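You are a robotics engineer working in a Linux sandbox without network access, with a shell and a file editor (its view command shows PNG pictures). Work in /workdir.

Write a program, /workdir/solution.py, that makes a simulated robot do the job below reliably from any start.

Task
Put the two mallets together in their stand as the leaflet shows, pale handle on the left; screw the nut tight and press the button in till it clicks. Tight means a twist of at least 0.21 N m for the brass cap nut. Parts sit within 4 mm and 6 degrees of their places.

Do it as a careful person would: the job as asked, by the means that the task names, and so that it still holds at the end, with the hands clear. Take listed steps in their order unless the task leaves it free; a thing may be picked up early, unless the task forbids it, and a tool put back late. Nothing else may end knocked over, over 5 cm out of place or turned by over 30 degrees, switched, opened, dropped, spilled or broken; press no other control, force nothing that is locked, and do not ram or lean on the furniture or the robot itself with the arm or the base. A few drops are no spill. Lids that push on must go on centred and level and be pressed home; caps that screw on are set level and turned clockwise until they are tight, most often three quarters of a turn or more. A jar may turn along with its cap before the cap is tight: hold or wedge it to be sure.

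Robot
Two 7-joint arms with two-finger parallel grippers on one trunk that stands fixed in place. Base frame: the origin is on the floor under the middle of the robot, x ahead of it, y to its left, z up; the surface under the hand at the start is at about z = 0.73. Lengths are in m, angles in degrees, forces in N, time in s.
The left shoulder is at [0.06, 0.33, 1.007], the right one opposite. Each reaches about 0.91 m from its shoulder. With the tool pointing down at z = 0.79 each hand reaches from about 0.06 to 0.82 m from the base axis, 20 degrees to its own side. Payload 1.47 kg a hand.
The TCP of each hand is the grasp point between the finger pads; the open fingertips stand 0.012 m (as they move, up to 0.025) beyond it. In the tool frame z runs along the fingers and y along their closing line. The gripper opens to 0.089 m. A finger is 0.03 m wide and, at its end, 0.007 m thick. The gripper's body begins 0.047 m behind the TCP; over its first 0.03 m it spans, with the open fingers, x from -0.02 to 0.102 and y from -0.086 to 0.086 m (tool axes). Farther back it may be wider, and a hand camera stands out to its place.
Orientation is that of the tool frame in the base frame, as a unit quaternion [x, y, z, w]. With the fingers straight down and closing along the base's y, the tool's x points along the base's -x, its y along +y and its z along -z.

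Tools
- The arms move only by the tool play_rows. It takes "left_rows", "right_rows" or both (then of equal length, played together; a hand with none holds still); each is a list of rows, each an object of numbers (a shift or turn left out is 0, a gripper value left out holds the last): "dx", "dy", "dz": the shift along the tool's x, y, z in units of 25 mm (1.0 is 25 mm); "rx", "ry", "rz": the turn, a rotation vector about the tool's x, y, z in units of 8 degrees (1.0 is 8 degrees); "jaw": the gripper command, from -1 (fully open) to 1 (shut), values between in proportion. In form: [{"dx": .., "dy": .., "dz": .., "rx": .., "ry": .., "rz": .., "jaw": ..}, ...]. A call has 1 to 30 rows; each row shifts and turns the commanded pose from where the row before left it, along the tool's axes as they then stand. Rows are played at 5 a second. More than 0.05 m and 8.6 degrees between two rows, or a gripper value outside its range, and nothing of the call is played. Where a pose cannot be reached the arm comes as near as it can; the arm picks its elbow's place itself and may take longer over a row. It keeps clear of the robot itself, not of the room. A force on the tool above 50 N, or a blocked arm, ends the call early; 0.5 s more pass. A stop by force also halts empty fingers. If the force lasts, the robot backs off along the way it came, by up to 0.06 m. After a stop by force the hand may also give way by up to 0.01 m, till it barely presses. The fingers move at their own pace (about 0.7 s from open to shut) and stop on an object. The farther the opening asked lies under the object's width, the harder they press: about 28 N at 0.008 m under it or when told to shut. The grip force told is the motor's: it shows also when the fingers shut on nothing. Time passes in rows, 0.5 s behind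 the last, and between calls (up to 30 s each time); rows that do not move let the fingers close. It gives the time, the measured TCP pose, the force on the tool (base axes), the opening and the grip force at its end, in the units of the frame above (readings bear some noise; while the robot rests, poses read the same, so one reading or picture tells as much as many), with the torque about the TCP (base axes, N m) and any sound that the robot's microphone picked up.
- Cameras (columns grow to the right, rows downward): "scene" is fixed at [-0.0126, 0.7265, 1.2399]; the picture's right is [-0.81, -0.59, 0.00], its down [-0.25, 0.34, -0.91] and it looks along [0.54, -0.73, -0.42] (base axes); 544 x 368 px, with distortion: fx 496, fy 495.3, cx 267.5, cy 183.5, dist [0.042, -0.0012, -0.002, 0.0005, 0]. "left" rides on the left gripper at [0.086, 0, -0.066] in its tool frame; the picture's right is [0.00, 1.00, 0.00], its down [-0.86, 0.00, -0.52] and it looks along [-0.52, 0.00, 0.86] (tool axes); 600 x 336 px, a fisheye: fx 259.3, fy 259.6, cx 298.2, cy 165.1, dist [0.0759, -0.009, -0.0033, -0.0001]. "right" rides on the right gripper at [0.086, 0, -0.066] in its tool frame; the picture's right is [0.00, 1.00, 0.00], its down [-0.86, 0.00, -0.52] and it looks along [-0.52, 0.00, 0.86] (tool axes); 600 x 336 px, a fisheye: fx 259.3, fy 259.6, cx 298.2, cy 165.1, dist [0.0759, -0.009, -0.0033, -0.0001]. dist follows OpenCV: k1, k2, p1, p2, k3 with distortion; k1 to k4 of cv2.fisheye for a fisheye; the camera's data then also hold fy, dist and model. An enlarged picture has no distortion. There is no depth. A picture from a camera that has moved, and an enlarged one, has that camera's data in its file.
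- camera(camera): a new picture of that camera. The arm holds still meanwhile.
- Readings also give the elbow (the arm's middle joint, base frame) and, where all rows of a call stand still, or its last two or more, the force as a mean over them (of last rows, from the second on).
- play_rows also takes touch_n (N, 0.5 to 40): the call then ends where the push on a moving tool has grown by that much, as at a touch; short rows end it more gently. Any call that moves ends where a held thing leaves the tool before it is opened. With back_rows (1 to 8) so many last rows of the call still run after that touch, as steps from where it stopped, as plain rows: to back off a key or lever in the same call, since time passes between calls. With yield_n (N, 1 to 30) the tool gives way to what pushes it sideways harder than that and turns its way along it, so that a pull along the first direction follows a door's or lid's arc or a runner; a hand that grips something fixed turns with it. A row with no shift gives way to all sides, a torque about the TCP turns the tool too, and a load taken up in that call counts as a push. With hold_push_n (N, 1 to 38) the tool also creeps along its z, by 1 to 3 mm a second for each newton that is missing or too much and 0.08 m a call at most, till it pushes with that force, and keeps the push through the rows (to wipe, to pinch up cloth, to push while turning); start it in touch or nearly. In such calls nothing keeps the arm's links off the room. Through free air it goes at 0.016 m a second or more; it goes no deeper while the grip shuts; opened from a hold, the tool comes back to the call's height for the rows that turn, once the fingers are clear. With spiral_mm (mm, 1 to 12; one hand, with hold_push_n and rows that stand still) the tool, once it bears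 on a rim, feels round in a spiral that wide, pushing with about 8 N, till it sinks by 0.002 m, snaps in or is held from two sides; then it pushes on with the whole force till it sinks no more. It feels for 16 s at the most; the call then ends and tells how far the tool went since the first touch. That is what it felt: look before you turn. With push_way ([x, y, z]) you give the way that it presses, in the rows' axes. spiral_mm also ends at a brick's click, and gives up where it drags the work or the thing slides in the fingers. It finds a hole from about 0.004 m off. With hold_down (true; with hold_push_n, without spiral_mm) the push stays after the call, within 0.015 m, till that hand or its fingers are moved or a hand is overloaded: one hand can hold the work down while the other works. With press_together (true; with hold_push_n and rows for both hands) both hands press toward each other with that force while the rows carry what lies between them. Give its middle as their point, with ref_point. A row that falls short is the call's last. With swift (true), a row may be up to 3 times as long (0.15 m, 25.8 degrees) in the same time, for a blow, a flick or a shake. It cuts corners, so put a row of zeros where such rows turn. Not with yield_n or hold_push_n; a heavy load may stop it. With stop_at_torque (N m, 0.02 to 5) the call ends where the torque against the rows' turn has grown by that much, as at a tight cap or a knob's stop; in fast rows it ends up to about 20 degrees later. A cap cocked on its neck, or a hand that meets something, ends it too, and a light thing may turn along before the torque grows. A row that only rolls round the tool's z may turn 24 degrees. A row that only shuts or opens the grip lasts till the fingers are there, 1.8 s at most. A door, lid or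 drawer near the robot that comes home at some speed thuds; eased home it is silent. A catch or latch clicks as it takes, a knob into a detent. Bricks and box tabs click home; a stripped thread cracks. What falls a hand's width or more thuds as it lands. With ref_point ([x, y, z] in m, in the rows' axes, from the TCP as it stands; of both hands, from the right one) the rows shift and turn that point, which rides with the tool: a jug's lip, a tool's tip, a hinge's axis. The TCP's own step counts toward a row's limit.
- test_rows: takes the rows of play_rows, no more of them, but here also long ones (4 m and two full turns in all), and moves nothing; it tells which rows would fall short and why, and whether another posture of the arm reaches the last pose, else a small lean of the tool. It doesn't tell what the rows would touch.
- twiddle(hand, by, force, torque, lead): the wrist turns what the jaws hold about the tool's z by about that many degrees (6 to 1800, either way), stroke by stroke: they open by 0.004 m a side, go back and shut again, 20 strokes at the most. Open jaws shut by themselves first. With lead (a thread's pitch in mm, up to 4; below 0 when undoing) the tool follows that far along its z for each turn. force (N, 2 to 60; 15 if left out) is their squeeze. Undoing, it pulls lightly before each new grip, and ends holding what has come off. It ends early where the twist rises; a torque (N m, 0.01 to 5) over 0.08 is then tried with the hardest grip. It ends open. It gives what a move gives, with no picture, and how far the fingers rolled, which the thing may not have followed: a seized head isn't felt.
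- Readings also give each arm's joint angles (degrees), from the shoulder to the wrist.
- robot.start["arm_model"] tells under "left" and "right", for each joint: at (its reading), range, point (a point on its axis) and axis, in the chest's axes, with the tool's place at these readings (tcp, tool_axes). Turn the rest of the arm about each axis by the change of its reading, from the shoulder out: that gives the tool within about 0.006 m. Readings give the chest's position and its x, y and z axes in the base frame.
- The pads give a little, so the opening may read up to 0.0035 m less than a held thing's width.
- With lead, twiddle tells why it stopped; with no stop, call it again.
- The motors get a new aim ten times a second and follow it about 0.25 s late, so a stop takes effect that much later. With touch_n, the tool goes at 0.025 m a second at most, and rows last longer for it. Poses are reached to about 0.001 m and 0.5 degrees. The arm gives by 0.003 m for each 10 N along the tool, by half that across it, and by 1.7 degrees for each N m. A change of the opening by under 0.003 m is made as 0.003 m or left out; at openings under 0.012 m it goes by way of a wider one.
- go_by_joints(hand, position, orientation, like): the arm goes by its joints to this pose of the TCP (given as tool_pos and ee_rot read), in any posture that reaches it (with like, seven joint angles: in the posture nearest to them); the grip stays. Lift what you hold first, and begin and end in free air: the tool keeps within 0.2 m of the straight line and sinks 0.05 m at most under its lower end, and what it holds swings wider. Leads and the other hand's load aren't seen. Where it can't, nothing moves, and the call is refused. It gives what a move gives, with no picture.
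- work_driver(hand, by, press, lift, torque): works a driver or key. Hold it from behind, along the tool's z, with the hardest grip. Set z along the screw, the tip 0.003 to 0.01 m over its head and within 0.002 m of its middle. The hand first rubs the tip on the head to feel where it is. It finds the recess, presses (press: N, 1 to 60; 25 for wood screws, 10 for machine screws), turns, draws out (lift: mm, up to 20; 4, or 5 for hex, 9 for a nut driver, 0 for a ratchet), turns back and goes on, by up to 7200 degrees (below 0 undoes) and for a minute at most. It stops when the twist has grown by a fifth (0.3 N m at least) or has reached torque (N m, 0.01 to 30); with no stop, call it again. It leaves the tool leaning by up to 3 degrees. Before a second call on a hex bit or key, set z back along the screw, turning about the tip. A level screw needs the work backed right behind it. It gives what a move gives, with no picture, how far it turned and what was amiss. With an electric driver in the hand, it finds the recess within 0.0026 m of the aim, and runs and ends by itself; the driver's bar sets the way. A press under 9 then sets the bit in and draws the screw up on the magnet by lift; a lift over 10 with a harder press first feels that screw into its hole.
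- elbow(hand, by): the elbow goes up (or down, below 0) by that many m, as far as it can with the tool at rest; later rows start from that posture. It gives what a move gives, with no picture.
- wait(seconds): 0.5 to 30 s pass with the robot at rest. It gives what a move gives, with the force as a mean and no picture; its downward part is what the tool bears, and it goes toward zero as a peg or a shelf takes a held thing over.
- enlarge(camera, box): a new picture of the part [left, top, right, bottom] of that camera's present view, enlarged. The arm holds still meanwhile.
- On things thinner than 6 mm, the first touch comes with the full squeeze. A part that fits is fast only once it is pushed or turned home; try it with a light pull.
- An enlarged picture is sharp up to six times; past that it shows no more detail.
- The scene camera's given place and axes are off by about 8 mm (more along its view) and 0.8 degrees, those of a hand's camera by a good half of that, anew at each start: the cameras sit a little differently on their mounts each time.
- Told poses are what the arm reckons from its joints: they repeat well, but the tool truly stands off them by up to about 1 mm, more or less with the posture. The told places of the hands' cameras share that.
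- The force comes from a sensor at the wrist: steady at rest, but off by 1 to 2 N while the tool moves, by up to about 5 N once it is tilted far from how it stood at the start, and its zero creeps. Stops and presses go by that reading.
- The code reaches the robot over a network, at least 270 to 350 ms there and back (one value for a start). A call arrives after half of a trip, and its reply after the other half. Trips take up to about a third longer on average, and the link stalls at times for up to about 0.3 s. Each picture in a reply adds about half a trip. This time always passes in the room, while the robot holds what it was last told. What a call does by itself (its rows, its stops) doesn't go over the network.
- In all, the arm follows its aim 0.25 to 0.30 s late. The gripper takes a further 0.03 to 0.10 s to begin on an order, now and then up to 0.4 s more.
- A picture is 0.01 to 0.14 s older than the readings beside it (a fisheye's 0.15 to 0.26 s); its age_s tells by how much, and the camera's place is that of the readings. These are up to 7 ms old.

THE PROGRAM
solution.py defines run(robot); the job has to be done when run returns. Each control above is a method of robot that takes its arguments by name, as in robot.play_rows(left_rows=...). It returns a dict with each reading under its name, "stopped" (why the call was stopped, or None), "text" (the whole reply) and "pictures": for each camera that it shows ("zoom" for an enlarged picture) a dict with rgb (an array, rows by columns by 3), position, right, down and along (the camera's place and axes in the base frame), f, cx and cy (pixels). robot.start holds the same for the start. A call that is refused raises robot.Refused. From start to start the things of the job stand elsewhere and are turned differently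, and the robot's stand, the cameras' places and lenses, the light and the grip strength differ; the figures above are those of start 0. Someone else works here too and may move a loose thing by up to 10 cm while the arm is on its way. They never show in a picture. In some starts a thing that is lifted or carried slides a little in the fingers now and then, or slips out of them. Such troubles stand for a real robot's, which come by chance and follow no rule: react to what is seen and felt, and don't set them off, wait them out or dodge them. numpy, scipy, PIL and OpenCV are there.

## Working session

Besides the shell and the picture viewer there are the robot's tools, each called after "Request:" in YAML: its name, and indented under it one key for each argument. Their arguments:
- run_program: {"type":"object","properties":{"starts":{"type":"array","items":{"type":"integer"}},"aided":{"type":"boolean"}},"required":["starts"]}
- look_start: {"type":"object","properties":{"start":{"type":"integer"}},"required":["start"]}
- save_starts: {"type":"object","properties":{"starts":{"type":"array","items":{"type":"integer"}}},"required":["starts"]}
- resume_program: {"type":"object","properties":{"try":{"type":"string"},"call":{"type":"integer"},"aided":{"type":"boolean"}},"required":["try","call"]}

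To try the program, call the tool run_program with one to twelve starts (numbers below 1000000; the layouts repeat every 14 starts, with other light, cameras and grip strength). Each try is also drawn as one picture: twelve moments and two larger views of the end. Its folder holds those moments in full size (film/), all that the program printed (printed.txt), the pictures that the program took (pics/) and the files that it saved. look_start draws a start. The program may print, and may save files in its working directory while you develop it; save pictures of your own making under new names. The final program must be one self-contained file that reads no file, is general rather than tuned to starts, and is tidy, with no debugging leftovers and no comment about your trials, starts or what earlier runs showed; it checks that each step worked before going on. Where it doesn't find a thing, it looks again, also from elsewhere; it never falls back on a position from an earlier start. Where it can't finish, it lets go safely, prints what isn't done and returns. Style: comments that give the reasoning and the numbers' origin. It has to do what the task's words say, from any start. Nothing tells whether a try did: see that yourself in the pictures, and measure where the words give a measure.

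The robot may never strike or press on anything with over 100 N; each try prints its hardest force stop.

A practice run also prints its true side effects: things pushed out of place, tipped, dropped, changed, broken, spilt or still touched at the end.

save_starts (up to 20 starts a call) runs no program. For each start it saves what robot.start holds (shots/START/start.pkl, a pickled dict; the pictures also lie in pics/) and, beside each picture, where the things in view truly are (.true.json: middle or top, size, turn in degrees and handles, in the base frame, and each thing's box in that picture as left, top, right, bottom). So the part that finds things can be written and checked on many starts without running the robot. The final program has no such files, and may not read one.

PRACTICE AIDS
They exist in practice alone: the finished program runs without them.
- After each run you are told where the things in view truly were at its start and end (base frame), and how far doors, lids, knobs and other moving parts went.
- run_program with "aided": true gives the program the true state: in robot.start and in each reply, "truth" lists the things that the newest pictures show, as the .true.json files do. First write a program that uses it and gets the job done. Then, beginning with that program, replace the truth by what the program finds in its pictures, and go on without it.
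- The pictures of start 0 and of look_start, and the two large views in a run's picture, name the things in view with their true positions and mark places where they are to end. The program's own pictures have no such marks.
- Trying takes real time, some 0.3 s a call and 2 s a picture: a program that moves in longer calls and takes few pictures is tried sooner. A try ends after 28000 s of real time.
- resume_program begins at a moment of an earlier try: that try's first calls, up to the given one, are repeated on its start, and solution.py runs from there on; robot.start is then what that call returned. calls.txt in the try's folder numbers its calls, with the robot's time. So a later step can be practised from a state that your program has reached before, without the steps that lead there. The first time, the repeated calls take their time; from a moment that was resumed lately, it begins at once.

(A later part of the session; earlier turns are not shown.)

```bash
cd /workdir/dev; sed -n 1,300p p70_job.py
```

```text
# ---------------------------------------------------------------------------
# The job
# ---------------------------------------------------------------------------
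# A step of the leaflet: the part, the handle that it belongs to, and three heights over that handle's butt (mm):
# of the part's foot when it is home, when it first meets the handle, and when the fingers let go of it.
Step = namedtuple("Step", "part handle home meets let_go")

TIGHT = 0.3             # N m: the 0.21 asked for, and a margin for the wrist's reading
LEAD = 1.25             # mm a turn: the M8 thread of the stud
SHOWS = 0.7             # the least mark for a part that is expected in a place; an empty place gets under 0.3
TRIES = 12              # setbacks in any one step before the job is given up


class Job:
    def __init__(self, robot):
        self.bench = bench = Bench()
        readings = dict(robot.start)
        self.left, self.right = self.arms = [Arm(robot, side, readings, bench) for side in ("left", "right")]
        self.left.other, self.right.other = self.right, self.left
        pale, brown = bench.pale, bench.brown
        # The leaflet's order. The nut rests 2 mm deep on the stud until it is turned; the button's peg goes in
        # loosely by 5 mm and is pressed from there.
        self.steps = [Step(pale, pale, 0, 42, 0), Step(brown, brown, 0, 42, 0),
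                      Step(bench.ferrules[0], pale, 120, 208, 120), Step(bench.ferrules[1], brown, 120, 180, 120),
                      Step(bench.head, pale, 134, 208, 134), Step(bench.nut, pale, 209, 218, 216),
                      Step(bench.cross, brown, 134, 180, 134), Step(bench.button, brown, 167, 180, 174)]
        self.mounted, self.done = set(), set()      # the parts that are in the stand, and those that are home too
        self.leans = {pale: np.eye(4), brown: np.eye(4)}    # how each handle has moved from standing straight
        self.calibrated, self.stocks = False, 0

    # --- where things belong
    def straight(self, handle, height=0):
        """The pose of a part with its foot that high (mm) on a handle that stands straight in its hole.

        The pale handle's hole is the left one, toward +y; the cross head lies along the stand."""
        side = 1 if handle is self.bench.pale else -1
        return self.bench.stand.pose @ shift([0, side * HOLE_SPACING / 2, HOLE_FLOOR + height * MM]) @ turn(Z, 90)

    def stack(self, handle):
        """The steps whose parts are mounted: the handle's own, and those of what is on it."""
        return [step for step in self.steps if step.handle is handle and step.part in self.mounted]

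    def to_do(self):
        return [step for step in self.steps if step.part not in self.done]

    def on_axis(self, step, height):
        return self.leans[step.handle] @ self.straight(step.handle, height)

    def is_home(self, step):
        return abs((inv(self.on_axis(step, step.home)) @ step.part.pose)[2, 3]) < 2.5 * MM

    def seat(self, step):
        part, bench = step.part, self.bench
        tip = apply(self.on_axis(step, 0), step.handle.shape.hull[:, 2].max() * Z)
        # On the pale handle a bore has to be lifted over the stud too, which stands 10 mm above the tenon.
        rise = (step.meets - step.let_go + 10 * (step.meets == 208)) * MM
        return Seat(part, self.on_axis(step, step.let_go), rise, None if part is step.handle else tip,
                    7 * MM if part is bench.button else None, tip[2], exact=True, coaxial=part is bench.nut)

    # --- looking
    def survey(self):
        """Find the stand and the leaflet, and calibrate each hand's camera on the stand."""
        bench, views = self.bench, []
        self.right.rest()
        for x, y in ((0.62, 0.12), (0.57, 0.3), (0.62, -0.1), (0.72, 0.1)):
            views.append(overlook(self.left, np.array([x, y, TABLE])))
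            bench.find(bench.stand, views, np.arange(-30, 31, 6))
            bench.find(bench.leaflet, views, np.arange(-24, 25, 4))
            if bench.stand.pose is not None and bench.leaflet.pose is not None:
                break
        else:
            raise Setback("the stand or its leaflet was not seen")
        # With the leaflet known, all else is lower than 0.1 m.
        bench.set_clutter(np.full(bench.bare.shape, 0.1))
        poses = []
        for arm in self.arms:
            arm.other.rest()
            views = [overlook(arm, bench.stand.middle), *circle_stand(arm, bench)]
            poses.append(bench.calibrate(arm.camera, views))
        bench.stand.pose = blend(*poses, 0.5)
        bench.stand.pose[2, 3] = TABLE
        self.calibrated = True

    def take_stock(self):
        """Look over the whole table, find every loose thing afresh, and map what else is there."""
        bench, views = self.bench, []
        loose = [part for part in bench.parts if part not in self.mounted]
        # At first all parts are laid out the usual way up; one that was lost sight of since may lie anyhow.
        fallen = [part for part in loose if part.pose is None and self.stocks]
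        # Each time from 25 mm further round, so that nothing stays hidden behind a finger or a handle.
        foot = bench.stand.pose[:3, 3] + apply(turn(Z, 135 * self.stocks), 25 * MM * X) * bool(self.stocks)
        self.stocks += 1
        # The second round is only for parts that the first did not show.
        for points in ([(-0.1, -0.45), (-0.12, -0.15), (0.06, -0.2), (0.04, 0.05), (-0.1, 0.28)],
                       [(-0.16, 0.05), (0.1, 0.3), (0.15, -0.05), (0.05, -0.45), (-0.16, -0.3)]):
            for point in foot + np.pad(points, ((0, 0), (0, 1))):
                arm = self.left if point[1] > 0 else self.right
                arm.other.rest()
                arm.grip(FULL_GAP)
                with contextlib.suppress(Setback):
                    views.append(overlook(arm, point))
            bench.find_parts(loose, views, fallen)
            missing = [part for part in loose if part.pose is None]
            if not missing:
                break
            fallen += missing
        seen = bench.examine(bench.leaflet, views, bench.leaflet.pose)
        if seen[0] > SURE:
            bench.leaflet.pose = seen[1]
        bench.map_clutter(views)

    def measure_stack(self, arm, handle):
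        """See how a handle leans in its hole, and how high its uppermost part sits. Returns whether that part shows."""
        steps = self.stack(handle)
        # The nut and the button can stand anywhere between two heights, so they say nothing about the handle.
        last, firm = steps[-1], [s for s in steps if s.let_go == s.home]
        tip = apply(handle.pose, handle.shape.hull[:, 2].max() * Z) + 28 * MM * np.vstack([np.eye(3), -np.eye(3)])
        view = arm.photo(np.vstack([tip, *(s.part.points() for s in (firm[-1], last) if s.part is not handle)]))
        others = self.bench.known([s.part for s in firm]) + ([Placed(arm.load.shape, arm.pose @ arm.load_pose)] if arm.load else [])
        straight = [Placed(s.part.shape, self.straight(handle, s.home)) for s in firm]

        def lean(v):
            return about(self.straight(handle, 20)[:3, 3], nudge(v))

        # The hole leaves the handle 1.5 degrees of play each way. The shifts take up the camera's own error,
        # which the load shares; more than 4 mm of it is a mismatch.
        spread = (0.7, 0.7, 0.5, 1.0, 1.0, 3 if self.bench.cross in self.mounted and handle is self.bench.brown else 0.01)
        fits = [fit([view], straight, lean, spread, 2 * MM, others, (0, 0, 0, a, b, 0)) for a in (0, -1.1, 1.1) for b in (0, -1.1, 1.1)]
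        v, support = max(fits, key=lambda f: f[1].sum() + f[1][-1] - np.maximum(np.abs(f[0][:3]) - 4, 0).sum())
        placed = [Placed(t.shape, lean(v) @ t.pose) for t in straight]
        if last not in firm:
            others = [t for t in others if t is not last.part]
            home = Placed(last.part.shape, lean(v) @ self.straight(handle, last.home))
            (up,), support = max((fit([view], [home], lambda u: shift(u[0] * MM * home.pose[:3, 2]), [3], 1.5 * MM, others + placed, [u])
                                  for u in range(0, last.let_go - last.home + 2, 2)), key=lambda f: f[1][0])
            placed.append(Placed(home.shape, home.pose @ shift(up * MM * Z)))
        if mark(view.colour_share(placed[-1], others + placed[:-1]), support[-1]) < SHOWS:
            return False
        self.leans[handle] = lean(v)
        for step, t in zip(steps, placed):
            step.part.pose = t.pose
        return True

    def inspect(self):
        """Look at the stand from the front, and count as mounted, or as home, only what shows so."""
        # The part that went astray may have dropped into its place.
        for step in self.to_do()[:1]:
            if step.part.pose is None:
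                self.mount(step, step.home)
        if not self.mounted:
            return
        arm, point = self.left, self.bench.stand.pose[:3, 3] + 0.17 * Z
        options = list(itertools.product((0.26, 0.3, 0.34), range(-45, 31, 15), (55, 45, 35)))
        arm.other.rest()
        arm.grip(FULL_GAP)
        arm.go_to_one_of([arm.viewpoint(point, distance, bearing, tilt, 0) for distance, bearing, tilt in options],
                         np.array([10 * distance + abs(bearing) / 30 - tilt / 15 for distance, bearing, tilt in options]))
        for handle in (self.bench.pale, self.bench.brown):
            for step in self.stack(handle)[::-1]:
                if self.measure_stack(arm, handle):
                    if not self.is_home(step):
                        self.done.discard(step.part)
                    break
                self.unmount(step)

    def mount(self, step, height):
        step.part.pose = self.on_axis(step, height)
        self.mounted.add(step.part)

    def unmount(self, step):
        step.part.pose, self.leans[step.handle] = None, np.eye(4)
        self.mounted.discard(step.part)
        self.done.discard(step.part)

    def measure_load(self, arm):
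        """See how the part lies in the fingers: it can have slid along the pads, or swung between them.
        Returns whether it lies about as was thought."""
        part, tool = arm.load, arm.pose
        pose, pivot = tool @ arm.load_pose, (fingertip(part.width) - 8 * MM) * Z
        view = arm.photo(apply(pose, part.shape.hull * 1.3 - 0.3 * part.shape.middle))

        def move(v):
            return tool @ about(pivot, nudge(v)) @ inv(tool)

        fits = []
        for far, swing in ((0, 0), (4, 7), (9, 16)):
            starts = {(x, 0, z, 0, ry, 0) for x in (-far, 0, far) for z in (-far, 0, far) for ry in (-swing, 0, swing)}
            fits += [fit([view], [Placed(part.shape, pose)], move, (3, 1, 3, 0.3, 4, 0.3), 2.5 * MM, (), s) for s in starts]
            v, support = max(fits, key=lambda f: f[1][0])
            # With most of its edges in place, no other pose can match better.
            if support[0] > 0.7:
                break
        if mark(view.colour_share(Placed(part.shape, move(v) @ pose), ()), support[0]) < SHOWS:
            raise Setback(f"the {part.name} cannot be made out in the fingers")
        arm.load_pose = inv(tool) @ move(v) @ pose
        return norm(v[:3]) < 5 and norm(v[3:]) < 5

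    # --- taking and putting
    def holds(self, arm):
        """The pads give by up to 3.5 mm; any other opening means that the part is gone, or is held askew."""
        return -6 * MM < arm.gap - arm.load.width < 3 * MM

    def check_hold(self, arm):
        if not self.holds(arm):
            raise Setback(f"the fingers are {arm.gap / MM:.0f} mm apart on the {arm.load.name}")

    def reach_for(self, part, plan):
        """Bring the open fingers round the part. Returns the pose over it from which they came down."""
        arm = plan.arm
        arm.other.rest()
        arm.grip(part.width + OPENING)
        arm.travel(plan.way[0], plan.posture)
        # Someone may have moved it meanwhile, so look again from close by.
        view = arm.photo(apply(part.pose, part.shape.hull * 1.5 - 0.5 * part.shape.middle))
        score, pose = self.bench.examine(part, [view], part.pose, 8 * MM)
        if score < SURE:
            self.bench.let_downs.append((part, part.middle))
            part.pose = None
            raise Setback(f"the {part.name} is not where it was seen")
        way = pose @ inv(part.pose) @ plan.way
        part.pose = pose
        arm.slide(way[0])
        if arm.slide(way[-1], touch_n=5) and arm.pose[2, 3] > way[-1][2, 3] + 1.5 * MM:
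            raise Setback(f"the fingers met something on their way to the {part.name}")
        arm.settle(way[-1], np.zeros(3))
        return way[0]

    def take(self, part, plan):
        arm, above = plan.arm, self.reach_for(part, plan)
        arm.grip(0)
        arm.load, arm.load_pose, arm.origin, part.pose = part, inv(plan.grasp), part.pose, None
        if not self.holds(arm):
            gap = arm.gap
            self.let_go(arm, above[2, 3] - arm.pose[2, 3])
            raise Setback(f"the fingers shut to {gap / MM:.0f} mm on the {part.name}")
        arm.slide(above)
        self.check_hold(arm)

    def let_go(self, arm, rise):
        part, arm.load = arm.load, None
        arm.grip(max(part.width, arm.gap) + OPENING)
        arm.rise(rise)

    def present(self, arm, seat):
        """Carry the load to the seat and measure it in the fingers. Returns the pose that it is to get."""
        for _ in range(3):
            grasp = inv(arm.load_pose)
            ways = seat.ways(grasp)
            detour = np.array([norm(rotvec(inv(arm.pose) @ way[0])) for way in ways])
            cost, i, posture = best_placing(arm, seat, grasp, np.minimum(detour / 60, 0.5), arm.other.q)
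            if not np.isfinite(cost):
                raise Setback(f"there is no way to place the {arm.load.name} as it lies in the fingers")
            arm.travel(ways[i, 0], posture)
            self.check_hold(arm)
            if self.measure_load(arm):
                break
        return seat.goals[i]

    def lower(self, arm, goal, start):
        """Hold the load's foot `start` over the goal, then feel down along its axis. Returns how far short it stops."""
        axis, tool = goal[:3, 2] if goal[2, 2] > 0.95 else Z, goal @ inv(arm.load_pose)

        def short():
            return (apply(arm.pose @ arm.load_pose, np.zeros(3)) - goal[:3, 3]) @ axis

        arm.slide(shift(max(short(), start) * axis) @ tool)
        arm.slide(shift(start * axis) @ tool)
        arm.settle(shift(start * axis) @ tool, arm.load_pose[:3, 3])
        touched = arm.slide(shift(-6 * MM * axis) @ tool, 5 * MM, touch_n=4)
        self.check_hold(arm)
        return short() if touched else -np.inf

    def put_down(self, arm, seat):
        if abs(self.lower(arm, self.present(arm, seat), 8 * MM)) > 4 * MM:
            raise Setback(f"the {seat.part.name} did not meet the table where it should")
        seat.part.pose = arm.pose @ arm.load_pose
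        self.let_go(arm, lift_over(arm.pose, seat.top + 30 * MM))

    def detour(self, part, seat, later, limit):
        """The first move (plan, place) of the shortest chain of moves over the table after which the part gets
        to its seat, each at a cost under `limit`. Only a part that has no other way is moved more than once."""
        spots = free_spots(self.bench, self.arms, part)
        rests = [resting(part.shape, lie) for lie in part.lies]
        untried = [[Seat(part, shift(spot) @ turn(Z, yaw) @ rest) for spot in spots
                    for yaw in range(0, part.period or 360, 45 if part.turns_matter(rest) else 360)] for rest in rests]
        reached = [(None, part.pose)]
        for first, start in reached:
            for rest, places in zip(rests, untried):
                plans = list(itertools.islice(takings(self.arms, start, Seat(part, rest)), 10 * bool(places)))
                for place in list(places) if plans else ():
                    plan = best_plan(plans, place, 4 if first is None else 1)
                    if plan.cost < limit:
                        with later():
                            if best_plan(takings(self.arms, place.pose, seat), seat, 2).cost < min(limit, 2 * AWKWARD):
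                                return first or (plan, place)
                        places.remove(place)
                        if limit == np.inf:
                            reached.append((first or (plan, place), place.pose))
```

```bash
cd /workdir/dev; sed -n 301,560p p70_job.py
```

```text
        return None

    def prepare(self, step, later=contextlib.nullcontext):
        """A plan that takes the step's part to its seat. If there is no good one, as the bench will be `later`,
        the part is first moved to a free place on the table, which hands it over or turns it round."""
        part = step.part
        for moves_left in range(4, -1, -1):
            with later():
                seat = self.seat(step)
                plan = best_plan(takings(self.arms, part.pose, seat), seat)
            move = plan.cost > AWKWARD and moves_left and part not in self.mounted and self.detour(part, seat, later, plan.cost - 1)
            if not move:
                return plan
            self.take(part, move[0])
            self.put_down(move[0].arm, move[1])

    @contextlib.contextmanager
    def as_before(self, step):
        """Lets the bench be for a while as it will be when that step's turn comes."""
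        earlier = [s for s in self.steps[:self.steps.index(step)] if s.part not in self.mounted]
        poses = [s.part.pose for s in earlier]
        for s in earlier:
            s.part.pose = self.on_axis(s, s.home)
        try:
            yield
        finally:
            for s, pose in zip(earlier, poses):
                s.part.pose = pose

    # --- the steps
    def bring(self, arm, step):
        """Bring the load onto its handle, or into its hole, as far as it goes by itself."""
        part, depth = step.part, (step.meets - step.let_go) * MM
        for _ in range(4):
            seat = self.seat(step)
            goal = self.present(arm, seat)
            if part is not step.handle:
                if not self.measure_stack(arm, step.handle):
                    raise Setback(f"the {step.handle.name} does not show as it should")
                goal = self.on_axis(step, step.let_go) @ inv(seat.pose) @ goal
            short = self.lower(arm, goal, depth + 4 * MM)
            if 2.5 * MM < short < depth - 2.5 * MM:
                # It has entered but binds: push it on, giving way to the sides.
                arm.press(8, 25, yield_n=2)
                self.check_hold(arm)
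                short = (arm.pose @ arm.load_pose)[2, 3] - goal[2, 3]
            if -4 * MM < short < 2.5 * MM:
                return
            arm.slide(shift((seat.rise + HOVER - max(short, -6 * MM)) * goal[:3, 2]) @ arm.pose)
            self.check_hold(arm)
        raise Setback(f"the {part.name} does not go into its place")

    def leave(self, arm, step):
        """Let go of the part, and see that it stays on its handle."""
        arm.load = None
        self.mount(step, step.let_go)
        arm.grip(step.part.width + OPENING)
        arm.rise(lift_over(arm.pose, self.seat(step).top + 25 * MM))
        if not self.measure_stack(arm, step.handle):
            raise Setback(f"the {step.part.name} does not show in its place")

    def steady(self, arm, handle):
        """Take the handle by its waist, 88 mm over the butt: it would turn along with the nut."""
        waist = apply(handle.pose, 88 * MM * Z)
        options = list(itertools.product(range(-60, 61, 10), (77, 68, 85, 60), (0, 180)))
        ways = np.array([[shift(waist) @ leaning(arm.bearing(waist) + side, tilt) @ turn(Z, roll) @ shift(-back * MM * Z)
                          for back in (70, 50, 30, 10)] for side, tilt, roll in options])
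        cost, i, posture = best_way(arm, ways, 50 * MM, np.array([abs(tilt - 77) / 20 for _, tilt, _ in options]), beside=arm.other.q)
        if not np.isfinite(cost):
            raise Setback(f"the {arm.side} hand cannot get at the {handle.name}")
        arm.grip(50 * MM)
        arm.travel(ways[i, 0], posture)
        arm.way_back = ways[i, 0]
        if arm.slide(ways[i, -1], touch_n=5):
            raise Setback(f"the fingers met something on their way to the {handle.name}")
        arm.settle(ways[i, -1], np.zeros(3))
        arm.grip(0)
        if not 20 * MM < arm.gap < 34 * MM:
            raise Setback(f"the {handle.name} is not between the fingers")

    def stop_steadying(self, arm):
        if arm.way_back is not None:
            arm.grip(50 * MM)
            arm.slide(arm.way_back)
            arm.way_back = None

    def screw_nut(self, step, plan):
        """Set the nut on the stud, unless it is there already, and turn it until it is tight."""
        nut, arm = step.part, plan.arm
        if nut in self.mounted:
            self.reach_for(nut, plan)
            self.steady(arm.other, step.handle)
            # It may have jammed on its way, so ease it first.
            turns, foot = [-120, 480], nut.pose[:3, 3]
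        else:
            self.take(nut, plan)
            self.present(arm, self.seat(step))
            self.steady(arm.other, step.handle)
            self.bring(arm, step)
            turns, foot = [360], (arm.pose @ arm.load_pose)[:3, 3]
            arm.load = None
            self.mount(step, step.let_go)
        # After a first turn the nut stays on by itself. The fingers then go down to just over the head, from
        # where they reach the nut on all of its seven turns.
        low = arm.pose[:3, 3] + self.on_axis(step, step.home)[:3, 3] - foot
        for by in turns + [900] * 4:
            why = arm.call("twiddle", hand=arm.side, by=by, force=15, torque=TIGHT, lead=np.sign(by) * LEAD)["stopped"]
            if by > 0:
                if why:
                    break
                arm.slide(shift(low - arm.pose[:3, 3]) @ arm.pose, 5 * MM)
        if "torque asked for" not in (why or ""):
            raise Setback(f"the nut did not get tight: {why or 'it turns on and on'}")
        self.stop_steadying(arm.other)
        self.leave(arm, step)

    def press_button(self, step):
        """Press the button with the shut fingertips, harder and harder, until it clicks."""
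        button = step.part
        crown = apply(button.pose, button.shape.hull[:, 2].max() * Z)
        options = list(itertools.product(EVERY_YAW, (0, 10, 20, 30)))
        # A leaning tool bears on the lower edge of its tips.
        ways = np.array([[shift(crown + up * MM * Z) @ leaning(yaw, tilt) @ shift([(PAD - 3 * MM) * bool(tilt), 0, -fingertip(0)])
                          for up in (20, 5, -9)] for yaw, tilt in options])
        costs = np.array([tilt / 10 for _, tilt in options])
        (cost, i, posture), arm = min(((best_way(arm, ways, 0, costs, [button, self.bench.cross, step.handle]), arm)
                                       for arm in self.arms), key=lambda f: f[0][0] + 0.5 * f[1].at_rest())
        if not np.isfinite(cost):
            raise Setback("no arm reaches the button")
        arm.other.rest()
        arm.grip(0)
        arm.travel(ways[i, 0], posture)
        arm.settle(ways[i, 1], np.zeros(3))
        if not arm.slide(ways[i, 2], 4 * MM, touch_n=3):
            raise Setback("the fingertips did not meet the button")
        heard = any(arm.press(newtons, 10).get("heard") for newtons in (8, 15, 22, 30, 38))
        # The rows count from the commanded pose, which the pressing has left up to 30 mm too deep.
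        arm.rise(40 * MM)
        arm.slide(shift(20 * MM * Z) @ ways[i, 0])
        arm.grip(FULL_GAP)
        if not self.measure_stack(arm, step.handle) or not (heard or self.is_home(step)):
            raise Setback("the button did not click home")

    def do(self, step):
        bench, part = self.bench, step.part
        if part.pose is None:
            raise Setback(f"the {part.name} was not found")
        if part not in self.mounted or part is bench.nut:
            plan = self.prepare(step)
            if not np.isfinite(plan.cost):
                raise Setback(f"no arm can bring the {part.name} to its place")
            if part is bench.nut:
                self.screw_nut(step, plan)
            else:
                self.take(part, plan)
                self.bring(plan.arm, step)
                self.leave(plan.arm, step)
        if part is bench.button:
            self.press_button(step)
        if not self.is_home(step):
            raise Setback(f"the {part.name} stands too high")
        self.done.add(part)

    # --- after a setback
    def withdraw(self, arm):
        """Open fingers that have nothing to carry, and rise until hand and load are clear of everything."""
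        if arm.load and not self.holds(arm):
            # Fingers that have lost their part on its way down a handle shut on that handle.
            on_handle = any(h.distance(apply(arm.pose, fingertip(arm.gap) * Z)) < 3 * MM for h in self.bench.cradles if h in self.mounted)
            if on_handle or arm.gap < 3 * MM:
                arm.load = None
        self.stop_steadying(arm)
        if not arm.load and arm.reading("gripper_force") > 5:
            arm.grip(arm.gap + 2 * OPENING)
        poses = np.array([shift(up * Z) @ arm.pose for up in np.arange(0, 0.16, 0.01)])
        clear = arm.hand_room(poses, arm.gap, arm.load_points(), 10 * MM) >= 0
        if not clear[0]:
            arm.slide(poses[clear.argmax() or -1])

    def put_back(self, arm):
        """Lay the load down by feel, as it may lie anyhow in the fingers: where it was taken, or on a free spot."""
        part, grasp = arm.load, inv(arm.load_pose)
        spots = [shift(spot) @ turn(Z, yaw) @ resting(part.shape, lie) for lie in part.lies
                 for spot in free_spots(self.bench, self.arms, part) for yaw in range(0, 360, 90)]
        arm.other.rest()
        for place in [arm.origin] + spots:
            seat = Seat(part, shift(15 * MM * Z) @ place, rise=20 * MM)
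            cost, i, posture = best_placing(arm, seat, grasp, beside=arm.other.q)
            if np.isfinite(cost):
                arm.travel(seat.ways(grasp)[i, 0], posture)
                return self.put_here(arm)
        raise Setback(f"there is no place to put the {part.name} down")

    def put_here(self, arm):
        height = arm.pose[2, 3]
        arm.slide(shift((TABLE - height) * Z) @ arm.pose, 5 * MM, touch_n=4)
        self.let_go(arm, height - arm.pose[2, 3])

    def free_hands(self):
        for arm in self.arms:
            self.withdraw(arm)
        for arm in self.arms:
            if arm.load:
                self.put_back(arm)

    # --- the whole
    def attempt(self):
        """Go on from whatever state the bench is in, until the job is done or something goes wrong."""
        if self.stocks:
            self.free_hands()
            self.inspect()
        elif not self.calibrated:
            self.survey()
        if any(step.part not in self.mounted for step in self.steps):
            self.take_stock()
        # A part that lies close to the stand may be out of reach once the handles stand: move it beforehand.
        for step in self.steps[4:] if not self.mounted else ():
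            if step.part.pose is not None and step.part is not self.bench.nut:
                self.prepare(step, functools.partial(self.as_before, step))
        for step in self.to_do():
            self.do(step)
        self.inspect()
        if self.to_do():
            raise Setback(f"the {self.to_do()[0].part.name} did not stay in its place")

    def run(self):
        setbacks = Counter()
        while max(setbacks.values(), default=0) < TRIES:
            try:
                self.attempt()
                break
            except Setback as setback:
                print(f"Setback: {setback}.")
                setbacks[len(self.done)] += 1
        with contextlib.suppress(Setback):
            self.free_hands()
        for arm in self.arms:
            with contextlib.suppress(Setback):
                if arm.load:
                    self.put_here(arm)
                arm.rest()
        missing = [step.part.name for step in self.to_do()]
        print(f"Not done: {', '.join(missing)}." if missing else "Both mallets stand assembled; the nut is tight, the button in.")


def run(robot):
    Job(robot).run()
```

```bash
cd /workdir/dev; cat p50_bench.py
```

```text
# ---------------------------------------------------------------------------
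# The things on the bench: finding them, and keeping clear of them
# ---------------------------------------------------------------------------
SURE = 0.9              # the least mark that is taken for the thing itself: say, half its colour and 40 % of its edges


def resting(shape, lie, floor=0.0):
    """The pose of a shape turned by `lie`, with its middle over the origin, on a floor that high over the table."""
    T = lie @ shift(-shape.middle)
    return shift((TABLE + floor - apply(T, shape.hull)[:, 2].min()) * Z) @ T


class Thing:
    """It looks the same after a turn by `period` about its z (0: after any), and is searched for by the shape
    `token`. The hand keeps `berth` off it, and likes to keep more. `pose` is None while its place is not known."""

    def __init__(self, name, shape, period=0, berth=1.5 * MM, token=None):
        self.name, self.shape, self.period, self.berth = name, shape, period, berth
        self.token, self.pose = token or shape, None

    @property
    def middle(self):
        return apply(self.pose, self.shape.middle)

    def points(self):
        return apply(self.pose, self.shape.hull)

    def distance(self, points):
        return self.shape.distance(apply(inv(self.pose), points))

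    def turns_matter(self, pose):
        return bool(self.period) or abs(pose[2, 2]) < 0.95


class Part(Thing):
    """A part of a mallet. It is gripped between the two heights `zone`, where it is `width` wide (mm).
    `tilts` are the tilts of its axis at which it can lie at rest, the usual one first."""

    def __init__(self, name, shape, zone, width, tilts, period=0):
        super().__init__(name, shape, period)
        self.width, self.lies = width * MM, [turn(Y, tilt) for tilt in tilts]
        # A hold is a frame with y along the closing line, the half sizes (x, z) of what the pads can bear on,
        # and whether it is a slanted one: round a lying cylinder, for places at the edge of the arms' reach.
        middle, half, slants = shift(np.mean(zone) * MM * Z), np.ptp(zone) / 2 * MM, (-30, -15, 15, 30)
        if period:
            # The cross head can also lie with its bore level, and is then taken by its bored faces.
            self.lies.append(turn(X, 90))
            self.holds = [(middle @ turn(X, roll), (half, half), False) for roll in (0, -90)]
            self.holds += [(middle @ shift(41 * MM * X) @ turn(X, roll + slant), (8 * MM, 0), True)
                           for roll in (0, -90) for slant in slants]
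        else:
            self.holds = [(middle @ turn(Z, slant), (0, half), bool(slant)) for slant in (0, *slants)]


class Bench:
    # What the cameras search: the part of the table that the arms can reach.
    MIDDLE, HALF = np.array([0.64, 0.0, TABLE]), np.array([0.27, 0.58])
    CELL = 8 * MM

    def __init__(self):
        self.stand, self.block = Thing("stand", STAND, 180), Thing("fittings block", BLOCK, 180)
        # The leaflet is found by its lowest 50 mm, which look alike from anywhere; it is light, so keep well off.
        self.leaflet = Thing("leaflet", LEAFLET, 360, 6 * MM, LEAFLET_FOOT)
        self.pale = Part("pale handle", PALE_HANDLE, (132, 164), 22, [90])
        self.brown = Part("brown handle", BROWN_HANDLE, (132, 164), 22, [90])
        self.cradles = {handle: Thing("cradle", CRADLE) for handle in (self.pale, self.brown)}
        self.ferrules = [Part(f"{which} ferrule", FERRULE, (1, 13), 32, [0, 90]) for which in ("first", "second")]
        self.head = Part("dark head", DARK_HEAD, (38, 62), 55, [0, 86, 180])
        self.nut = Part("cap nut", NUT, (0.5, 10.5), 30, [0, 90, 180])
        self.cross = Part("cross head", CROSS_HEAD, (6, 40), 46, [0, 90], 180)
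        self.button = Part("button", BUTTON, (13, 22), 27.8, [0, 55, 90, 180])
        self.parts = [self.pale, self.brown, *self.ferrules, self.head, self.nut, self.cross, self.button]
        self.things = [self.stand, self.leaflet, self.block, *self.cradles.values(), *self.parts]
        # Until the table has been seen, anything up to 0.12 m high may be on it, and the leaflet at its back.
        cells = grid(self.MIDDLE, self.HALF, self.CELL)
        self.set_clutter(np.where(cells[..., 0] > 0.7, 0.27, 0.12))
        self.bare = np.zeros(cells.shape[:2], bool)
        self.let_downs = []     # (part, place) wherever a closer look did not show the part

    def known(self, but=()):
        return [t for t in self.things if t.pose is not None and t not in but]

    def holder(self, points):
        """The stand or the block, if the body with these points rests on it."""
        under = np.r_[points[:, :2].mean(0), points[:, 2].min() - 3 * MM]
        return next((t for t in (self.stand, self.block) if t.pose is not None and t.distance(under) < 0), None)

    # --- room
    def set_clutter(self, heights):
        """Keep the distance to the nearest unnamed thing for each cell of the space over the table."""
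        taken = np.pad(heights[..., None] > np.arange(48) * self.CELL, ((10, 10), (10, 10), (0, 0)))
        self.clutter = (ndimage.distance_transform_edt(~taken) - 0.5) * self.CELL if taken.any() else np.ones(taken.shape)
        self.corner = self.MIDDLE - np.r_[(np.array(taken.shape[:2]) - 1) / 2 * self.CELL, 0]

    def to_clutter(self, points):
        cell = np.clip(np.round((points - self.corner) / self.CELL).astype(int), 0, np.array(self.clutter.shape) - 1)
        return self.clutter[tuple(np.moveaxis(cell, -1, 0))]

    def room(self, points, radii, ignore=()):
        """For each set of balls: below 0 if one comes too near to something, else up to 1 for ample room."""
        radii = np.broadcast_to(radii, points.shape[:2])
        # Fingertips are meant to come within 2 mm of the table; from all else 12 mm beyond its berth is ample.
        shares = [(points[..., 2] - radii - TABLE).min(1) / (0.5 * MM) - 1, (self.to_clutter(points) - radii).min(1) / (12 * MM)]
        # Until the stand is found, take the wall and the shelf to be as near as they can be.
        at_stand = points - (self.MIDDLE - 0.07 * X + 0.17 * Y if self.stand.pose is None else self.stand.pose[:3, 3])
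        shares += [(box.distance(apply(box.back, at_stand)) - radii).min(1) / (30 * MM) for box in WALL_AND_SHELF]
        for thing in self.known(ignore):
            gap = np.sqrt(((points - thing.middle) ** 2).sum(2)) - thing.shape.radius - radii
            near = gap < thing.berth + 12 * MM
            gap[near] = thing.distance(points[near]) - radii[near]
            shares.append((gap.min(1) - thing.berth) / (12 * MM))
        worst = np.min(shares, 0)
        return np.where(worst < 0, worst, np.sqrt(np.clip(shares, 0, 1).prod(0)))

    def map_clutter(self, views):
        """Space is empty where a camera sees the table through it. What is left over, named things apart,
        is clutter; that covers whatever else lies about."""
        cells = grid(self.MIDDLE, self.HALF, self.CELL)
        levels = cells[:, :, None] + np.arange(34)[:, None] * self.CELL * Z
        empty, other = np.zeros(levels.shape[:3], bool), np.zeros(cells.shape[:2], bool)
        for view in views:
            unnamed = view.free.copy()
            for thing in self.known():
                view.paint_out(unnamed, thing.points())
            pixels = view.project(levels)
            empty |= view.sample(view.made_of("table") * view.free, pixels) > 0.5
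            other |= view.sample(unnamed, pixels[:, :, 0]) > 0.99
        # Specks of the floor can have the table's hue; the table is the one large patch.
        patches = ndimage.label(ndimage.binary_opening(empty[..., 0], np.ones((3, 3))))[0]
        self.bare = empty[..., 0] & ndimage.binary_fill_holes(patches == 1 + np.bincount(patches.ravel(), minlength=2)[1:].argmax())
        top = cv2.fillConvexPoly(np.zeros(other.shape, np.uint8), cv2.convexHull(np.argwhere(self.bare)[:, ::-1]), 1)
        foot = ndimage.binary_opening(other & ~self.bare & ndimage.binary_erosion(top, iterations=2), np.ones((2, 2)))
        self.set_clutter(foot * np.cumprod(~empty, 2).sum(2) * self.CELL)

    # --- finding
    def can_be_at(self, thing, pose):
        """A thing is not inside another one, and a raised one has its holder under it."""
        points = apply(pose, np.vstack([thing.shape.hull, thing.shape.middle]))
        if thing not in self.cradles and points[:, 2].min() > TABLE + 4 * MM and not self.holder(points):
            return False
        # The handles lie sunk into the cradle.
        return all(t.distance(points).min() > -4 * MM for t in self.known([thing, *self.cradles.values()]))

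    def examine(self, thing, views, pose, half=15 * MM):
        """Match the thing near `pose`, by colour and then by edges. Returns its mark and its pose."""
        turning = thing.turns_matter(pose)
        score, pose = search(views, thing.token, pose, half, np.arange(-9, 10, 3) if turning else [0])[0]

        def move(v):
            return about(apply(pose, thing.token.middle), nudge(v))

        reach = 2 + thing.shape.radius / MM / 30
        v, support = fit(views, [Placed(thing.shape, pose)], move, (reach, reach, 0.1, 0.05, 0.05, 2 if turning else 0.01),
                         reach * MM, self.known([thing, *self.cradles.values()]))
        return mark(score, support[0]), move(v) @ pose

    def candidates(self, thing, views, rest, turns=None, over=None):
        """Marked poses of the thing, lying as in `rest`, on the table or `over` a holder."""
        middle, half = (self.MIDDLE, self.HALF) if over is None else (over.middle, np.ptp(over.points(), axis=0)[:2] / 2)
        if turns is None:
            turns = np.arange(0, max(thing.period or 360 * thing.turns_matter(rest), 1), 12)
        leads = [pose for score, pose in search(views, thing.token, shift(middle * [1, 1, 0]) @ rest, half, turns, 8)
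                 if score > 0.15 and all(t.distance(apply(pose, thing.token.middle)) > 0 for t in self.known([thing]))][:3]
        if not thing.period and thing.turns_matter(rest):
            # Coarsely, a lying part looks much the same either way round.
            leads += [yawed(pose, thing.shape.middle, 180) for pose in leads]
        return [self.examine(thing, views, pose) for pose in leads]

    def adopt(self, found):
        """Give places to things from (mark, pose, thing), the best matches first, so look-alikes sort themselves out."""
        def rank(score, pose, thing):
            return 0.3 * sum(t is thing and norm(apply(pose, t.shape.middle) - p) < 20 * MM for t, p in self.let_downs) - score

        for score, pose, thing in sorted(found, key=lambda f: rank(*f)):
            if score > SURE and thing.pose is None and self.can_be_at(thing, pose):
                thing.pose = pose
                if thing in self.cradles and thing.points()[:, 2].min() > TABLE + CRADLE_RISE / 2:
                    self.cradles[thing].pose = pose

    def find(self, thing, views, turns=None):
        """Look for a thing that stands on the table."""
        thing.pose = None
        self.adopt([(*f, thing) for f in self.candidates(thing, views, shift(TABLE * Z), turns)])

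    def find_parts(self, parts, views, fallen):
        """Look afresh for the block and these parts; for the `fallen` ones in every lie."""
        earlier = {part: part.pose for part in parts if part.pose is not None}
        for part in parts:
            part.pose = None
        self.find(self.block, views)
        found = [(*self.examine(part, views, pose), part) for part, pose in earlier.items()]
        for part in parts:
            floors = [(0, None), (BLOCK_TOP, self.block), (HOLE_FLOOR, self.stand)] + [(STAND_TOP, self.stand)] * (part in fallen)
            if part in self.cradles:
                floors = [(0, None), (CRADLE_RISE, None)]
            for lie, (floor, over) in itertools.product(part.lies if part in fallen else part.lies[:1], floors):
                if over is None or over.pose is not None:
                    found += [(*f, part) for f in self.candidates(part, views, resting(part.shape, lie, floor), over=over)]
        self.adopt(found)

    def calibrate(self, camera, views):
        """Find the camera's true place on its mount from views of the stand. Returns the stand's pose."""
        stand, marks = self.stand.pose, np.array([[0, -0.06, STAND_TOP], [0, 0.06, STAND_TOP]])
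        # The mount is off by about 5 mm and 0.5 degrees, the stand stands level on the table,
        # and each told pose is off by some 0.4 mm.
        spread = np.r_[[5] * 3, [0.5] * 3, 10, 10, 0.7, 0.05, 0.05, 3, [0.4] * 3 * len(views)]

        def place(v):
            return np.array([view.pose @ inv(view.told @ nudge(v[:6]) @ shift(v[12 + 3 * i:15 + 3 * i] * MM))
                             for i, view in enumerate(views)]) @ stand @ nudge(v[6:12])

        seen = [view.project(apply(search([view], STAND, stand, 25 * MM, np.arange(-4, 4.1, 1))[0][1], marks)) for view in views]

        def misfit(v):
            pixels = [view.project(apply(T, marks)) - s for view, T, s in zip(views, place(v), seen)]
            return np.r_[np.ravel(pixels) / 4, v / spread]

        start = least_squares(misfit, np.zeros(len(spread)), loss="soft_l1").x
        v, support = fit(views, [Placed(STAND, np.eye(4))], place, spread, 3 * MM, start=start)
        if support[0] < 0.4:
            raise Setback("the stand's edges do not match the pictures")
        camera.mount = nudge(v[:6])
        return stand @ nudge(v[6:12])


def learn_table_hue(view):
    """The commonest hue over the work area is the table's."""
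    pixels = view.project(grid(Bench.MIDDLE, Bench.HALF, 4 * MM)).reshape(-1, 2)
    hues = view.sample(view.hue(), pixels)[view.sample(view.free, pixels) > 0.99]
    # It is also the least red thing there, so climb to the peak from that side.
    hue = np.median(hues[hues[:, 0] < np.percentile(hues[:, 0], 25)], 0)
    for _ in range(5):
        hue = hues[np.linalg.norm(hues - hue, axis=1) < 0.05].mean(0)
    view.camera.table_hue = hue


def overlook(arm, point, height=0.43):
    """A wide picture straight down on a point of the table, or as straight as the arm manages."""
    options = list(itertools.product((0, 10, 20, 30, 40), (height, height - 0.05), (-20, 0, 20)))
    arm.go_to_one_of([arm.viewpoint(point, distance, arm.bearing(point), tilt, roll) for tilt, distance, roll in options],
                     np.array([tilt / 10 + (height - distance) * 10 + abs(roll) / 50 for tilt, distance, roll in options]))
    view = arm.photo()
    if arm.camera.table_hue is None:
        learn_table_hue(view)
    return view


def circle_stand(arm, bench):
    """Pictures of the stand with the camera rolled and leaning various ways: only so do its errors show."""
    point, views = bench.stand.middle, []
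    options = list(itertools.product((0.27, 0.32, 0.37), range(-75, 76, 25), range(0, 51, 10), (-30, -15, 0, 15, 30)))
    # The wrist has room for a half turn toward the arm's own side only.
    for side, tilt, roll in ((-50, 30, 0), (0, 10, 90), (50, 35, 170)):
        side, roll = side * arm.outward, roll * arm.outward
        arm.go_to_one_of(
            [arm.viewpoint(point, d, arm.bearing(point) + s, t, roll + r + s) for d, s, t, r in options],
            np.array([(d - 0.27) * 15 + abs(s - side) / 30 + abs(t - tilt) / 15 + abs(r) / 25 for d, s, t, r in options]))
        views.append(arm.photo(bench.stand.points()))
    return views
```

```bash
cd /workdir/dev; cat p40_arm.py
```

```text
# ---------------------------------------------------------------------------
# The arms
# ---------------------------------------------------------------------------
class Setback(Exception):
    """A step did not go as planned; the message tells what was seen or felt."""


class Chain:
    """An arm's kinematics, from the model that the robot gives. Joint angles are in radians."""

    def __init__(self, start, side):
        model, chest = start["arm_model"][side], shift(start["chest position"])
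        chest[:3, :3] = Rotation.from_matrix(np.transpose(start["chest axes"])).as_matrix()
        self.at, (self.low, self.high) = np.radians(model["at"]), np.radians(model["range"]).T
        self.points, self.axes = apply(chest, model["point"]), unit(model["axis"]) @ chest[:3, :3].T
        self.tool = chest @ shift(model["tcp"])
        self.tool[:3, :3] = chest[:3, :3] @ Rotation.from_matrix(np.transpose(model["tool_axes"])).as_matrix()
        # The elbow is straight at 23 degrees; the arm itself stops short of that, so stay 15 degrees off.
        self.low[3] = np.radians(38)
        self.low[[4, 5, 6]] += np.radians(8)
        self.high[[3, 4, 5, 6]] -= np.radians(8)
        # First guesses for the inverse: postures with the elbow up and the hand over the table.
        guesses = np.radians(np.random.default_rng(0).uniform(
            (-80, -60, 0, 40, -165, -85, -165), (80, 80, 0, 170, 165, 165, 165), (150000, 7)))
        poses = self.forward(guesses)[0]
        useful = (poses[:, 0, 3] > 0.3) & (np.abs(poses[:, 2, 3] - TABLE - 0.2) < 0.25) & (poses[:, 2, 2] < 0.2)
        self.guesses, self.tree = guesses[useful], cKDTree(self.key(poses[useful]))

    @staticmethod
    def key(poses):
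        return np.c_[poses[:, :3, 3], 0.15 * poses[:, :3, 0], 0.25 * poses[:, :3, 2]]

    def forward(self, q):
        """For a stack of postures: the tool poses, and a point on each joint's axis with that axis."""
        R, t, points, axes = np.eye(3), np.zeros(3), [], []
        for j in range(7):
            points.append(np.broadcast_to(R @ self.points[j] + t, (len(q), 3)))
            axes.append(np.broadcast_to(R @ self.axes[j], (len(q), 3)))
            K, a = np.cross(np.eye(3), self.axes[j]), (q[:, j] - self.at[j])[:, None, None]
            R = R @ (np.eye(3) + np.sin(a) * K + (1 - np.cos(a)) * (K @ K))
            t = points[-1] - R @ self.points[j]
        T = np.tile(np.eye(4), (len(q), 1, 1))
        T[:, :3, :3], T[:, :3, 3] = R, t
        return T @ self.tool, np.stack(points, 1), np.stack(axes, 1)

    def solve(self, poses, q, rounds=24):
        """Postures near q for a stack of poses (damped least squares), and which of them get there."""
        for i in range(rounds):
            T, points, axes = self.forward(q)
            twist = Rotation.from_matrix(poses[:, :3, :3] @ T[:, :3, :3].transpose(0, 2, 1)).as_rotvec()
            error = np.c_[poses[:, :3, 3] - T[:, :3, 3], 0.3 * twist]
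            J = np.concatenate([np.cross(axes, T[:, None, :3, 3] - points), 0.3 * axes], 2)
            # The spare freedom is spent on keeping the elbow up.
            drift = -0.4 * q * np.eye(7)[2] * (i < rounds - 6)
            wanted = error - (drift[:, None] @ J)[:, 0]
            move = drift + (J @ np.linalg.solve(J.transpose(0, 2, 1) @ J + 2e-4 * np.eye(6), wanted[..., None]))[..., 0]
            q = np.clip(q + move / np.maximum(1, np.abs(move).max(1, keepdims=True) / 0.35), self.low, self.high)
        return q, np.linalg.norm(error, axis=1) < 0.7 * MM

    def strain(self, q):
        """How ill a posture lends itself to straight moves: near a stop, stretched, or with the wrist in line."""
        stop = np.degrees(np.minimum(q - self.low, self.high - q))
        return np.exp(-stop / 10).sum(1) + 0.7 * np.exp(-(np.degrees(q[:, 5]) / 14) ** 2) + 0.3 * np.abs(q[:, 2])

    def links(self, q):
        """Balls (centres and radii) that cover the arm from the shoulder to the flange."""
        T, points, _ = self.forward(q)
        line = np.stack([points[:, 1], points[:, 3], points[:, 5], apply(T, [-0.247 * Z])[:, 0], apply(T, [-0.19 * Z])[:, 0]], 1)
        balls = [(line[:, i] + s * (line[:, i + 1] - line[:, i]), radius)
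                 for i, (count, radius) in enumerate(((4, 0.08), (8, 0.07), (3, 0.058), (3, 0.048)))
                 for s in np.linspace(0, 1, count)]
        return np.stack([b[0] for b in balls], 1), np.array([b[1] for b in balls])


class Arm:
    def __init__(self, robot, side, readings, bench):
        self.robot, self.side, self.readings, self.bench = robot, side, readings, bench
        self.chain = Chain(robot.start, side)
        self.camera = Camera(robot.start["pictures"][side], self.pose)
        self.outward = 1 if side == "left" else -1
        self.load = self.load_pose = None       # the part in the fingers, and its pose in the tool frame
        self.origin = None                      # the pose from which that part was taken
        self.other = self.way_back = None       # the other arm; the pose to which a steadying hand withdraws

    # --- readings
    def call(self, control, **arguments):
        try:
            reply = getattr(self.robot, control)(**arguments)
        except self.robot.Refused as refusal:
            raise Setback(f"the {self.side} arm refused a call: {refusal}")
        self.readings.update({k: v for k, v in reply.items() if k.startswith(("left_", "right_"))})
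        return reply

    def reading(self, name):
        return self.readings[f"{self.side}_{name}"]

    @property
    def pose(self):
        T = shift(self.reading("tool_pos"))
        T[:3, :3] = Rotation.from_quat(self.reading("ee_rot")).as_matrix()
        return T

    @property
    def q(self):
        return np.radians(self.reading("joint angles"))

    @property
    def gap(self):
        return self.reading("finger_gap")

    def photo(self, points=None):
        """An enlarged picture of these points; without points, of the widest square."""
        size = self.camera.lens.size
        low, high = (size - size[1]) / 2, (size + size[1]) / 2
        if points is not None:
            pixels = self.camera.lens.project(apply(inv(self.pose @ self.camera.seat @ self.camera.mount), points))
            middle = np.clip((pixels.min(0) + pixels.max(0)) / 2, 50, size - 50)
            half = np.clip(np.ptp(pixels, axis=0).max() / 2 + 8, 50, size[1] / 2)
            low, high = np.maximum(middle - half, 0), np.minimum(middle + half, size)
        reply = self.call("enlarge", camera=self.side, box=[int(v) for v in (*low, *high)])
        return View(reply["pictures"]["zoom"], self.camera, self.pose, self.gap)

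    # --- plain moves
    def play(self, rows, **options):
        return self.call("play_rows", **{f"{self.side}_rows": rows}, **options)

    def slide(self, target, step=20 * MM, **options):
        """A straight move from the pose that is read now. Only a move that feels its way may be stopped."""
        start = self.pose
        far, degrees = norm(target[:3, 3] - start[:3, 3]), norm(rotvec(inv(start) @ target))
        count = max(1, int(np.ceil(max(far / step, degrees / 6))))
        way = [blend(start, target, i / count) for i in range(count + 1)]
        # Rows count in 25 mm and 8 degrees.
        rows = [dict(zip(("dx", "dy", "dz", "rx", "ry", "rz"), map(float, np.r_[T[:3, 3] / 0.025, rotvec(T) / 8])))
                for T in (inv(a) @ b for a, b in zip(way, way[1:]))]
        for i in range(0, count, 30):
            stopped = self.play(rows[i:i + 30], **options)["stopped"]
            if stopped and not options:
                raise Setback(f"the {self.side} arm was {stopped}")
            if stopped:
                return True
        return False

    def rise(self, height):
        self.slide(shift(height * Z) @ self.pose)

    def settle(self, target, point):
        """Correct until `point` (tool frame) is within 0.5 mm of its aim; a move alone scatters by 1 mm."""
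        for _ in range(4):
            if norm(apply(self.pose, point) - apply(target, point)) < 0.5 * MM:
                return
            self.slide(target)
        if norm(apply(self.pose, point) - apply(target, point)) > 2.5 * MM:
            raise Setback(f"the {self.side} arm falls short of its aim")

    def grip(self, gap):
        if abs(gap - self.gap) > 2 * MM:
            self.play([{"jaw": float(np.clip(1 - 2 * gap / FULL_GAP, -1, 1))}])

    def press(self, newtons, rows, **options):
        """Push straight down with that force for so many rows."""
        down = self.pose[:3, :3].T @ -Z
        return self.play([{}] * rows, hold_push_n=newtons, push_way=[float(v) for v in down], **options)

    # --- room
    def hand_room(self, poses, gap, load=None, spare=0.0, ignore=()):
        """Room (see Bench.room) around the hand at each pose; `load` is points that ride with it."""
        points, radii = hand_skin(round(gap / MM))
        if load is not None:
            points, radii = np.vstack([points, load]), np.r_[radii, np.zeros(len(load))]
        spare = np.broadcast_to(spare, len(poses))[:, None]
        return np.concatenate([self.bench.room(apply(poses[i:i + 100], points), radii + spare[i:i + 100], ignore)
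                               for i in range(0, len(poses), 100)])

    def balls(self, q):
        """Balls that cover the arm, the gripper and the camera."""
        centres, radii = self.chain.links(q)
        hand = np.array([(0, 0, 5), (0, 35, -45), (0, -35, -45), (0, 0, -100), (0, 0, -150), (92, 0, -84)]) * MM
        return (np.concatenate([centres, apply(self.chain.forward(q)[0], hand)], 1),
                np.r_[radii, np.array([32, 42, 42, 62, 55, 30]) * MM])

    def arm_room(self, q, beside=None):
        """Room around the arm's links in each posture, with the other arm in the posture `beside`."""
        room = self.bench.room(*self.chain.links(q))
        if beside is not None:
            (mine, radii), (theirs, their_radii) = self.balls(q), self.other.balls(beside[None])
            apart = np.linalg.norm(mine[:, :, None] - theirs[0], axis=3) - radii[:, None] - their_radii
            room = np.minimum(room, apart.min((1, 2)) / (30 * MM))
        return room

    def postures(self, ways, beside=None):
        """For each way (tool poses passed in straight moves): the best posture at its first pose, and a cost."""
        ways, tries = np.array(ways), 4
        q = self.chain.guesses[self.chain.tree.query(self.chain.key(ways[:, 0]), tries)[1].ravel()]
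        ways, cost = np.repeat(ways, tries, 0), np.zeros(len(q))
        for k in range(ways.shape[1]):
            alive = np.flatnonzero(np.isfinite(cost))
            if not len(alive):
                break
            solved, reached = self.chain.solve(ways[alive, k], q[alive], 12 if k else 24)
            room = self.arm_room(solved, beside)
            # A joint that has to swing far on so short a way would make the arm flip over.
            reached &= (room >= 0) & ((k == 0) | (np.abs(solved - q[alive]).max(1) < np.radians(45)))
            cost[alive] = np.where(reached, np.maximum(cost[alive], self.chain.strain(solved) + 1 - room), np.inf)
            q[alive] = solved
            if k == 0:
                first = q.copy()
        # A wrist that stays near the middle of its ranges needs no wide swings from one job to the next.
        cost = (cost + 0.12 * np.abs(first[:, [4, 6]]).sum(1)).reshape(-1, tries)
        pick = cost.argmin(1)
        return first.reshape(-1, tries, 7)[np.arange(len(pick)), pick], cost.min(1)

    # --- long moves
    def load_points(self):
        return None if self.load is None else apply(self.load_pose, self.load.shape.hull)

    def route(self, goal):
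        """Postures that lead to `goal` in straight joint moves, by way of raised ones where need be."""
        start = self.q
        lifts = np.radians([(0, -up, 0, bend, 0, 0, 0) for up in (0, 8, 18, 32) for bend in (0, 15)])
        nodes = np.vstack([start, goal, start + lifts[1:], goal + lifts[1:], (start + goal) / 2 + lifts[1:],
                           self.postures([[self.rest_pose()]])[0]])
        nodes[2:] = np.clip(nodes[2:], self.chain.low, self.chain.high)
        length = np.linalg.norm((nodes[:, None] - nodes) * (2, 2, 1, 2, 1, 1, 0.5), axis=2) + 0.4
        checked = set()

        def passable(a, b):
            q = np.linspace(a, b, int(np.abs(b - a).max() / np.radians(2)) + 2)
            poses = self.chain.forward(q)[0]
            # The hand may leave and arrive close to things, but 12 degrees on it keeps 25 mm more room.
            on = np.minimum(np.abs(q - start).max(1), np.abs(q - goal).max(1))
            free = np.minimum(self.arm_room(q, self.other.q), self.hand_room(
                poses, self.gap, self.load_points(), np.minimum(on * 0.12, 25 * MM))) >= 0
            # What is carried stays over the table, should it slip.
            over_table = poses[:, 0, 3] > min(0.42, *self.chain.forward(nodes[:2])[0][:, 0, 3] - 0.01)
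            return (free | (on < np.radians(1.5))).all() and over_table.all()

        while True:
            total, before = shortest_path(length, indices=0, return_predecessors=True)
            if not np.isfinite(total[1]):
                return None
            path = [1]
            while path[0] != 0:
                path.insert(0, before[path[0]])
            for a, b in zip(path, path[1:]):
                if (a, b) not in checked and not passable(nodes[a], nodes[b]):
                    length[a, b] = length[b, a] = np.inf
                    break
                checked.add((a, b))
            else:
                return nodes[path]

    def travel(self, pose, posture):
        """Go to the pose by the joints, in legs so short that the robot takes each of them straight."""
        path = self.route(posture)
        if path is None:
            raise Setback(f"the {self.side} arm finds no free way")
        legs = np.vstack([np.linspace(a, b, int(np.abs((b - a)[:6]).max() / np.radians(70)) + 2)[1:]
                          for a, b in zip(path, path[1:])])
        for q, T in zip(legs, [*self.chain.forward(legs)[0][:-1], pose]):
            reply = self.call("go_by_joints", hand=self.side, position=T[:3, 3].tolist(), like=np.degrees(q).tolist(),
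                              orientation=Rotation.from_matrix(T[:3, :3]).as_quat().tolist())
            if reply["stopped"]:
                raise Setback(f"the {self.side} arm was stopped: {reply['stopped']}")

    def go_to_one_of(self, poses, costs):
        """Travel to the cheapest of the poses that is within reach and has room."""
        poses = np.array(poses)
        q, strain = self.postures(poses[:, None], self.other.q)
        costs = costs + strain + 0.1 * np.abs(q - self.q).sum(1)
        for i in np.argsort(costs)[:np.isfinite(costs).sum()]:
            if self.hand_room(poses[i:i + 1], self.gap, self.load_points(), 15 * MM)[0] >= 0:
                return self.travel(poses[i], q[i])
        raise Setback(f"the {self.side} arm cannot get to where it has to look from")

    def rest_pose(self):
        """Drawn back to its own side, high, and out of the other arm's way."""
        return shift([0.36, 0.36 * self.outward, TABLE + 0.33]) @ leaning(0, 20)

    def at_rest(self):
        return norm(self.pose[:3, 3] - self.rest_pose()[:3, 3]) < 0.01

    def rest(self):
        if not self.at_rest():
            self.go_to_one_of([self.rest_pose()], 0)

    def viewpoint(self, point, distance, bearing, tilt, roll):
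        """The tool pose from which the camera faces `point`, `tilt` off the vertical toward `bearing`.

        With no roll the fingers show on the robot's side of the picture."""
        camera = turn(Z, bearing) @ turn(Y, -tilt) @ turn(X, 180) @ turn(Z, 90 + roll) @ shift(-distance * Z)
        return shift(point) @ camera @ inv(self.camera.seat)

    def bearing(self, point):
        return heading(point - self.chain.points[0])


def leaning(bearing, tilt):
    """The tool pointing `tilt` off straight down toward `bearing`, with its camera on the upper side."""
    return turn(Z, bearing) @ turn(Y, -tilt) @ turn(X, 180)
```

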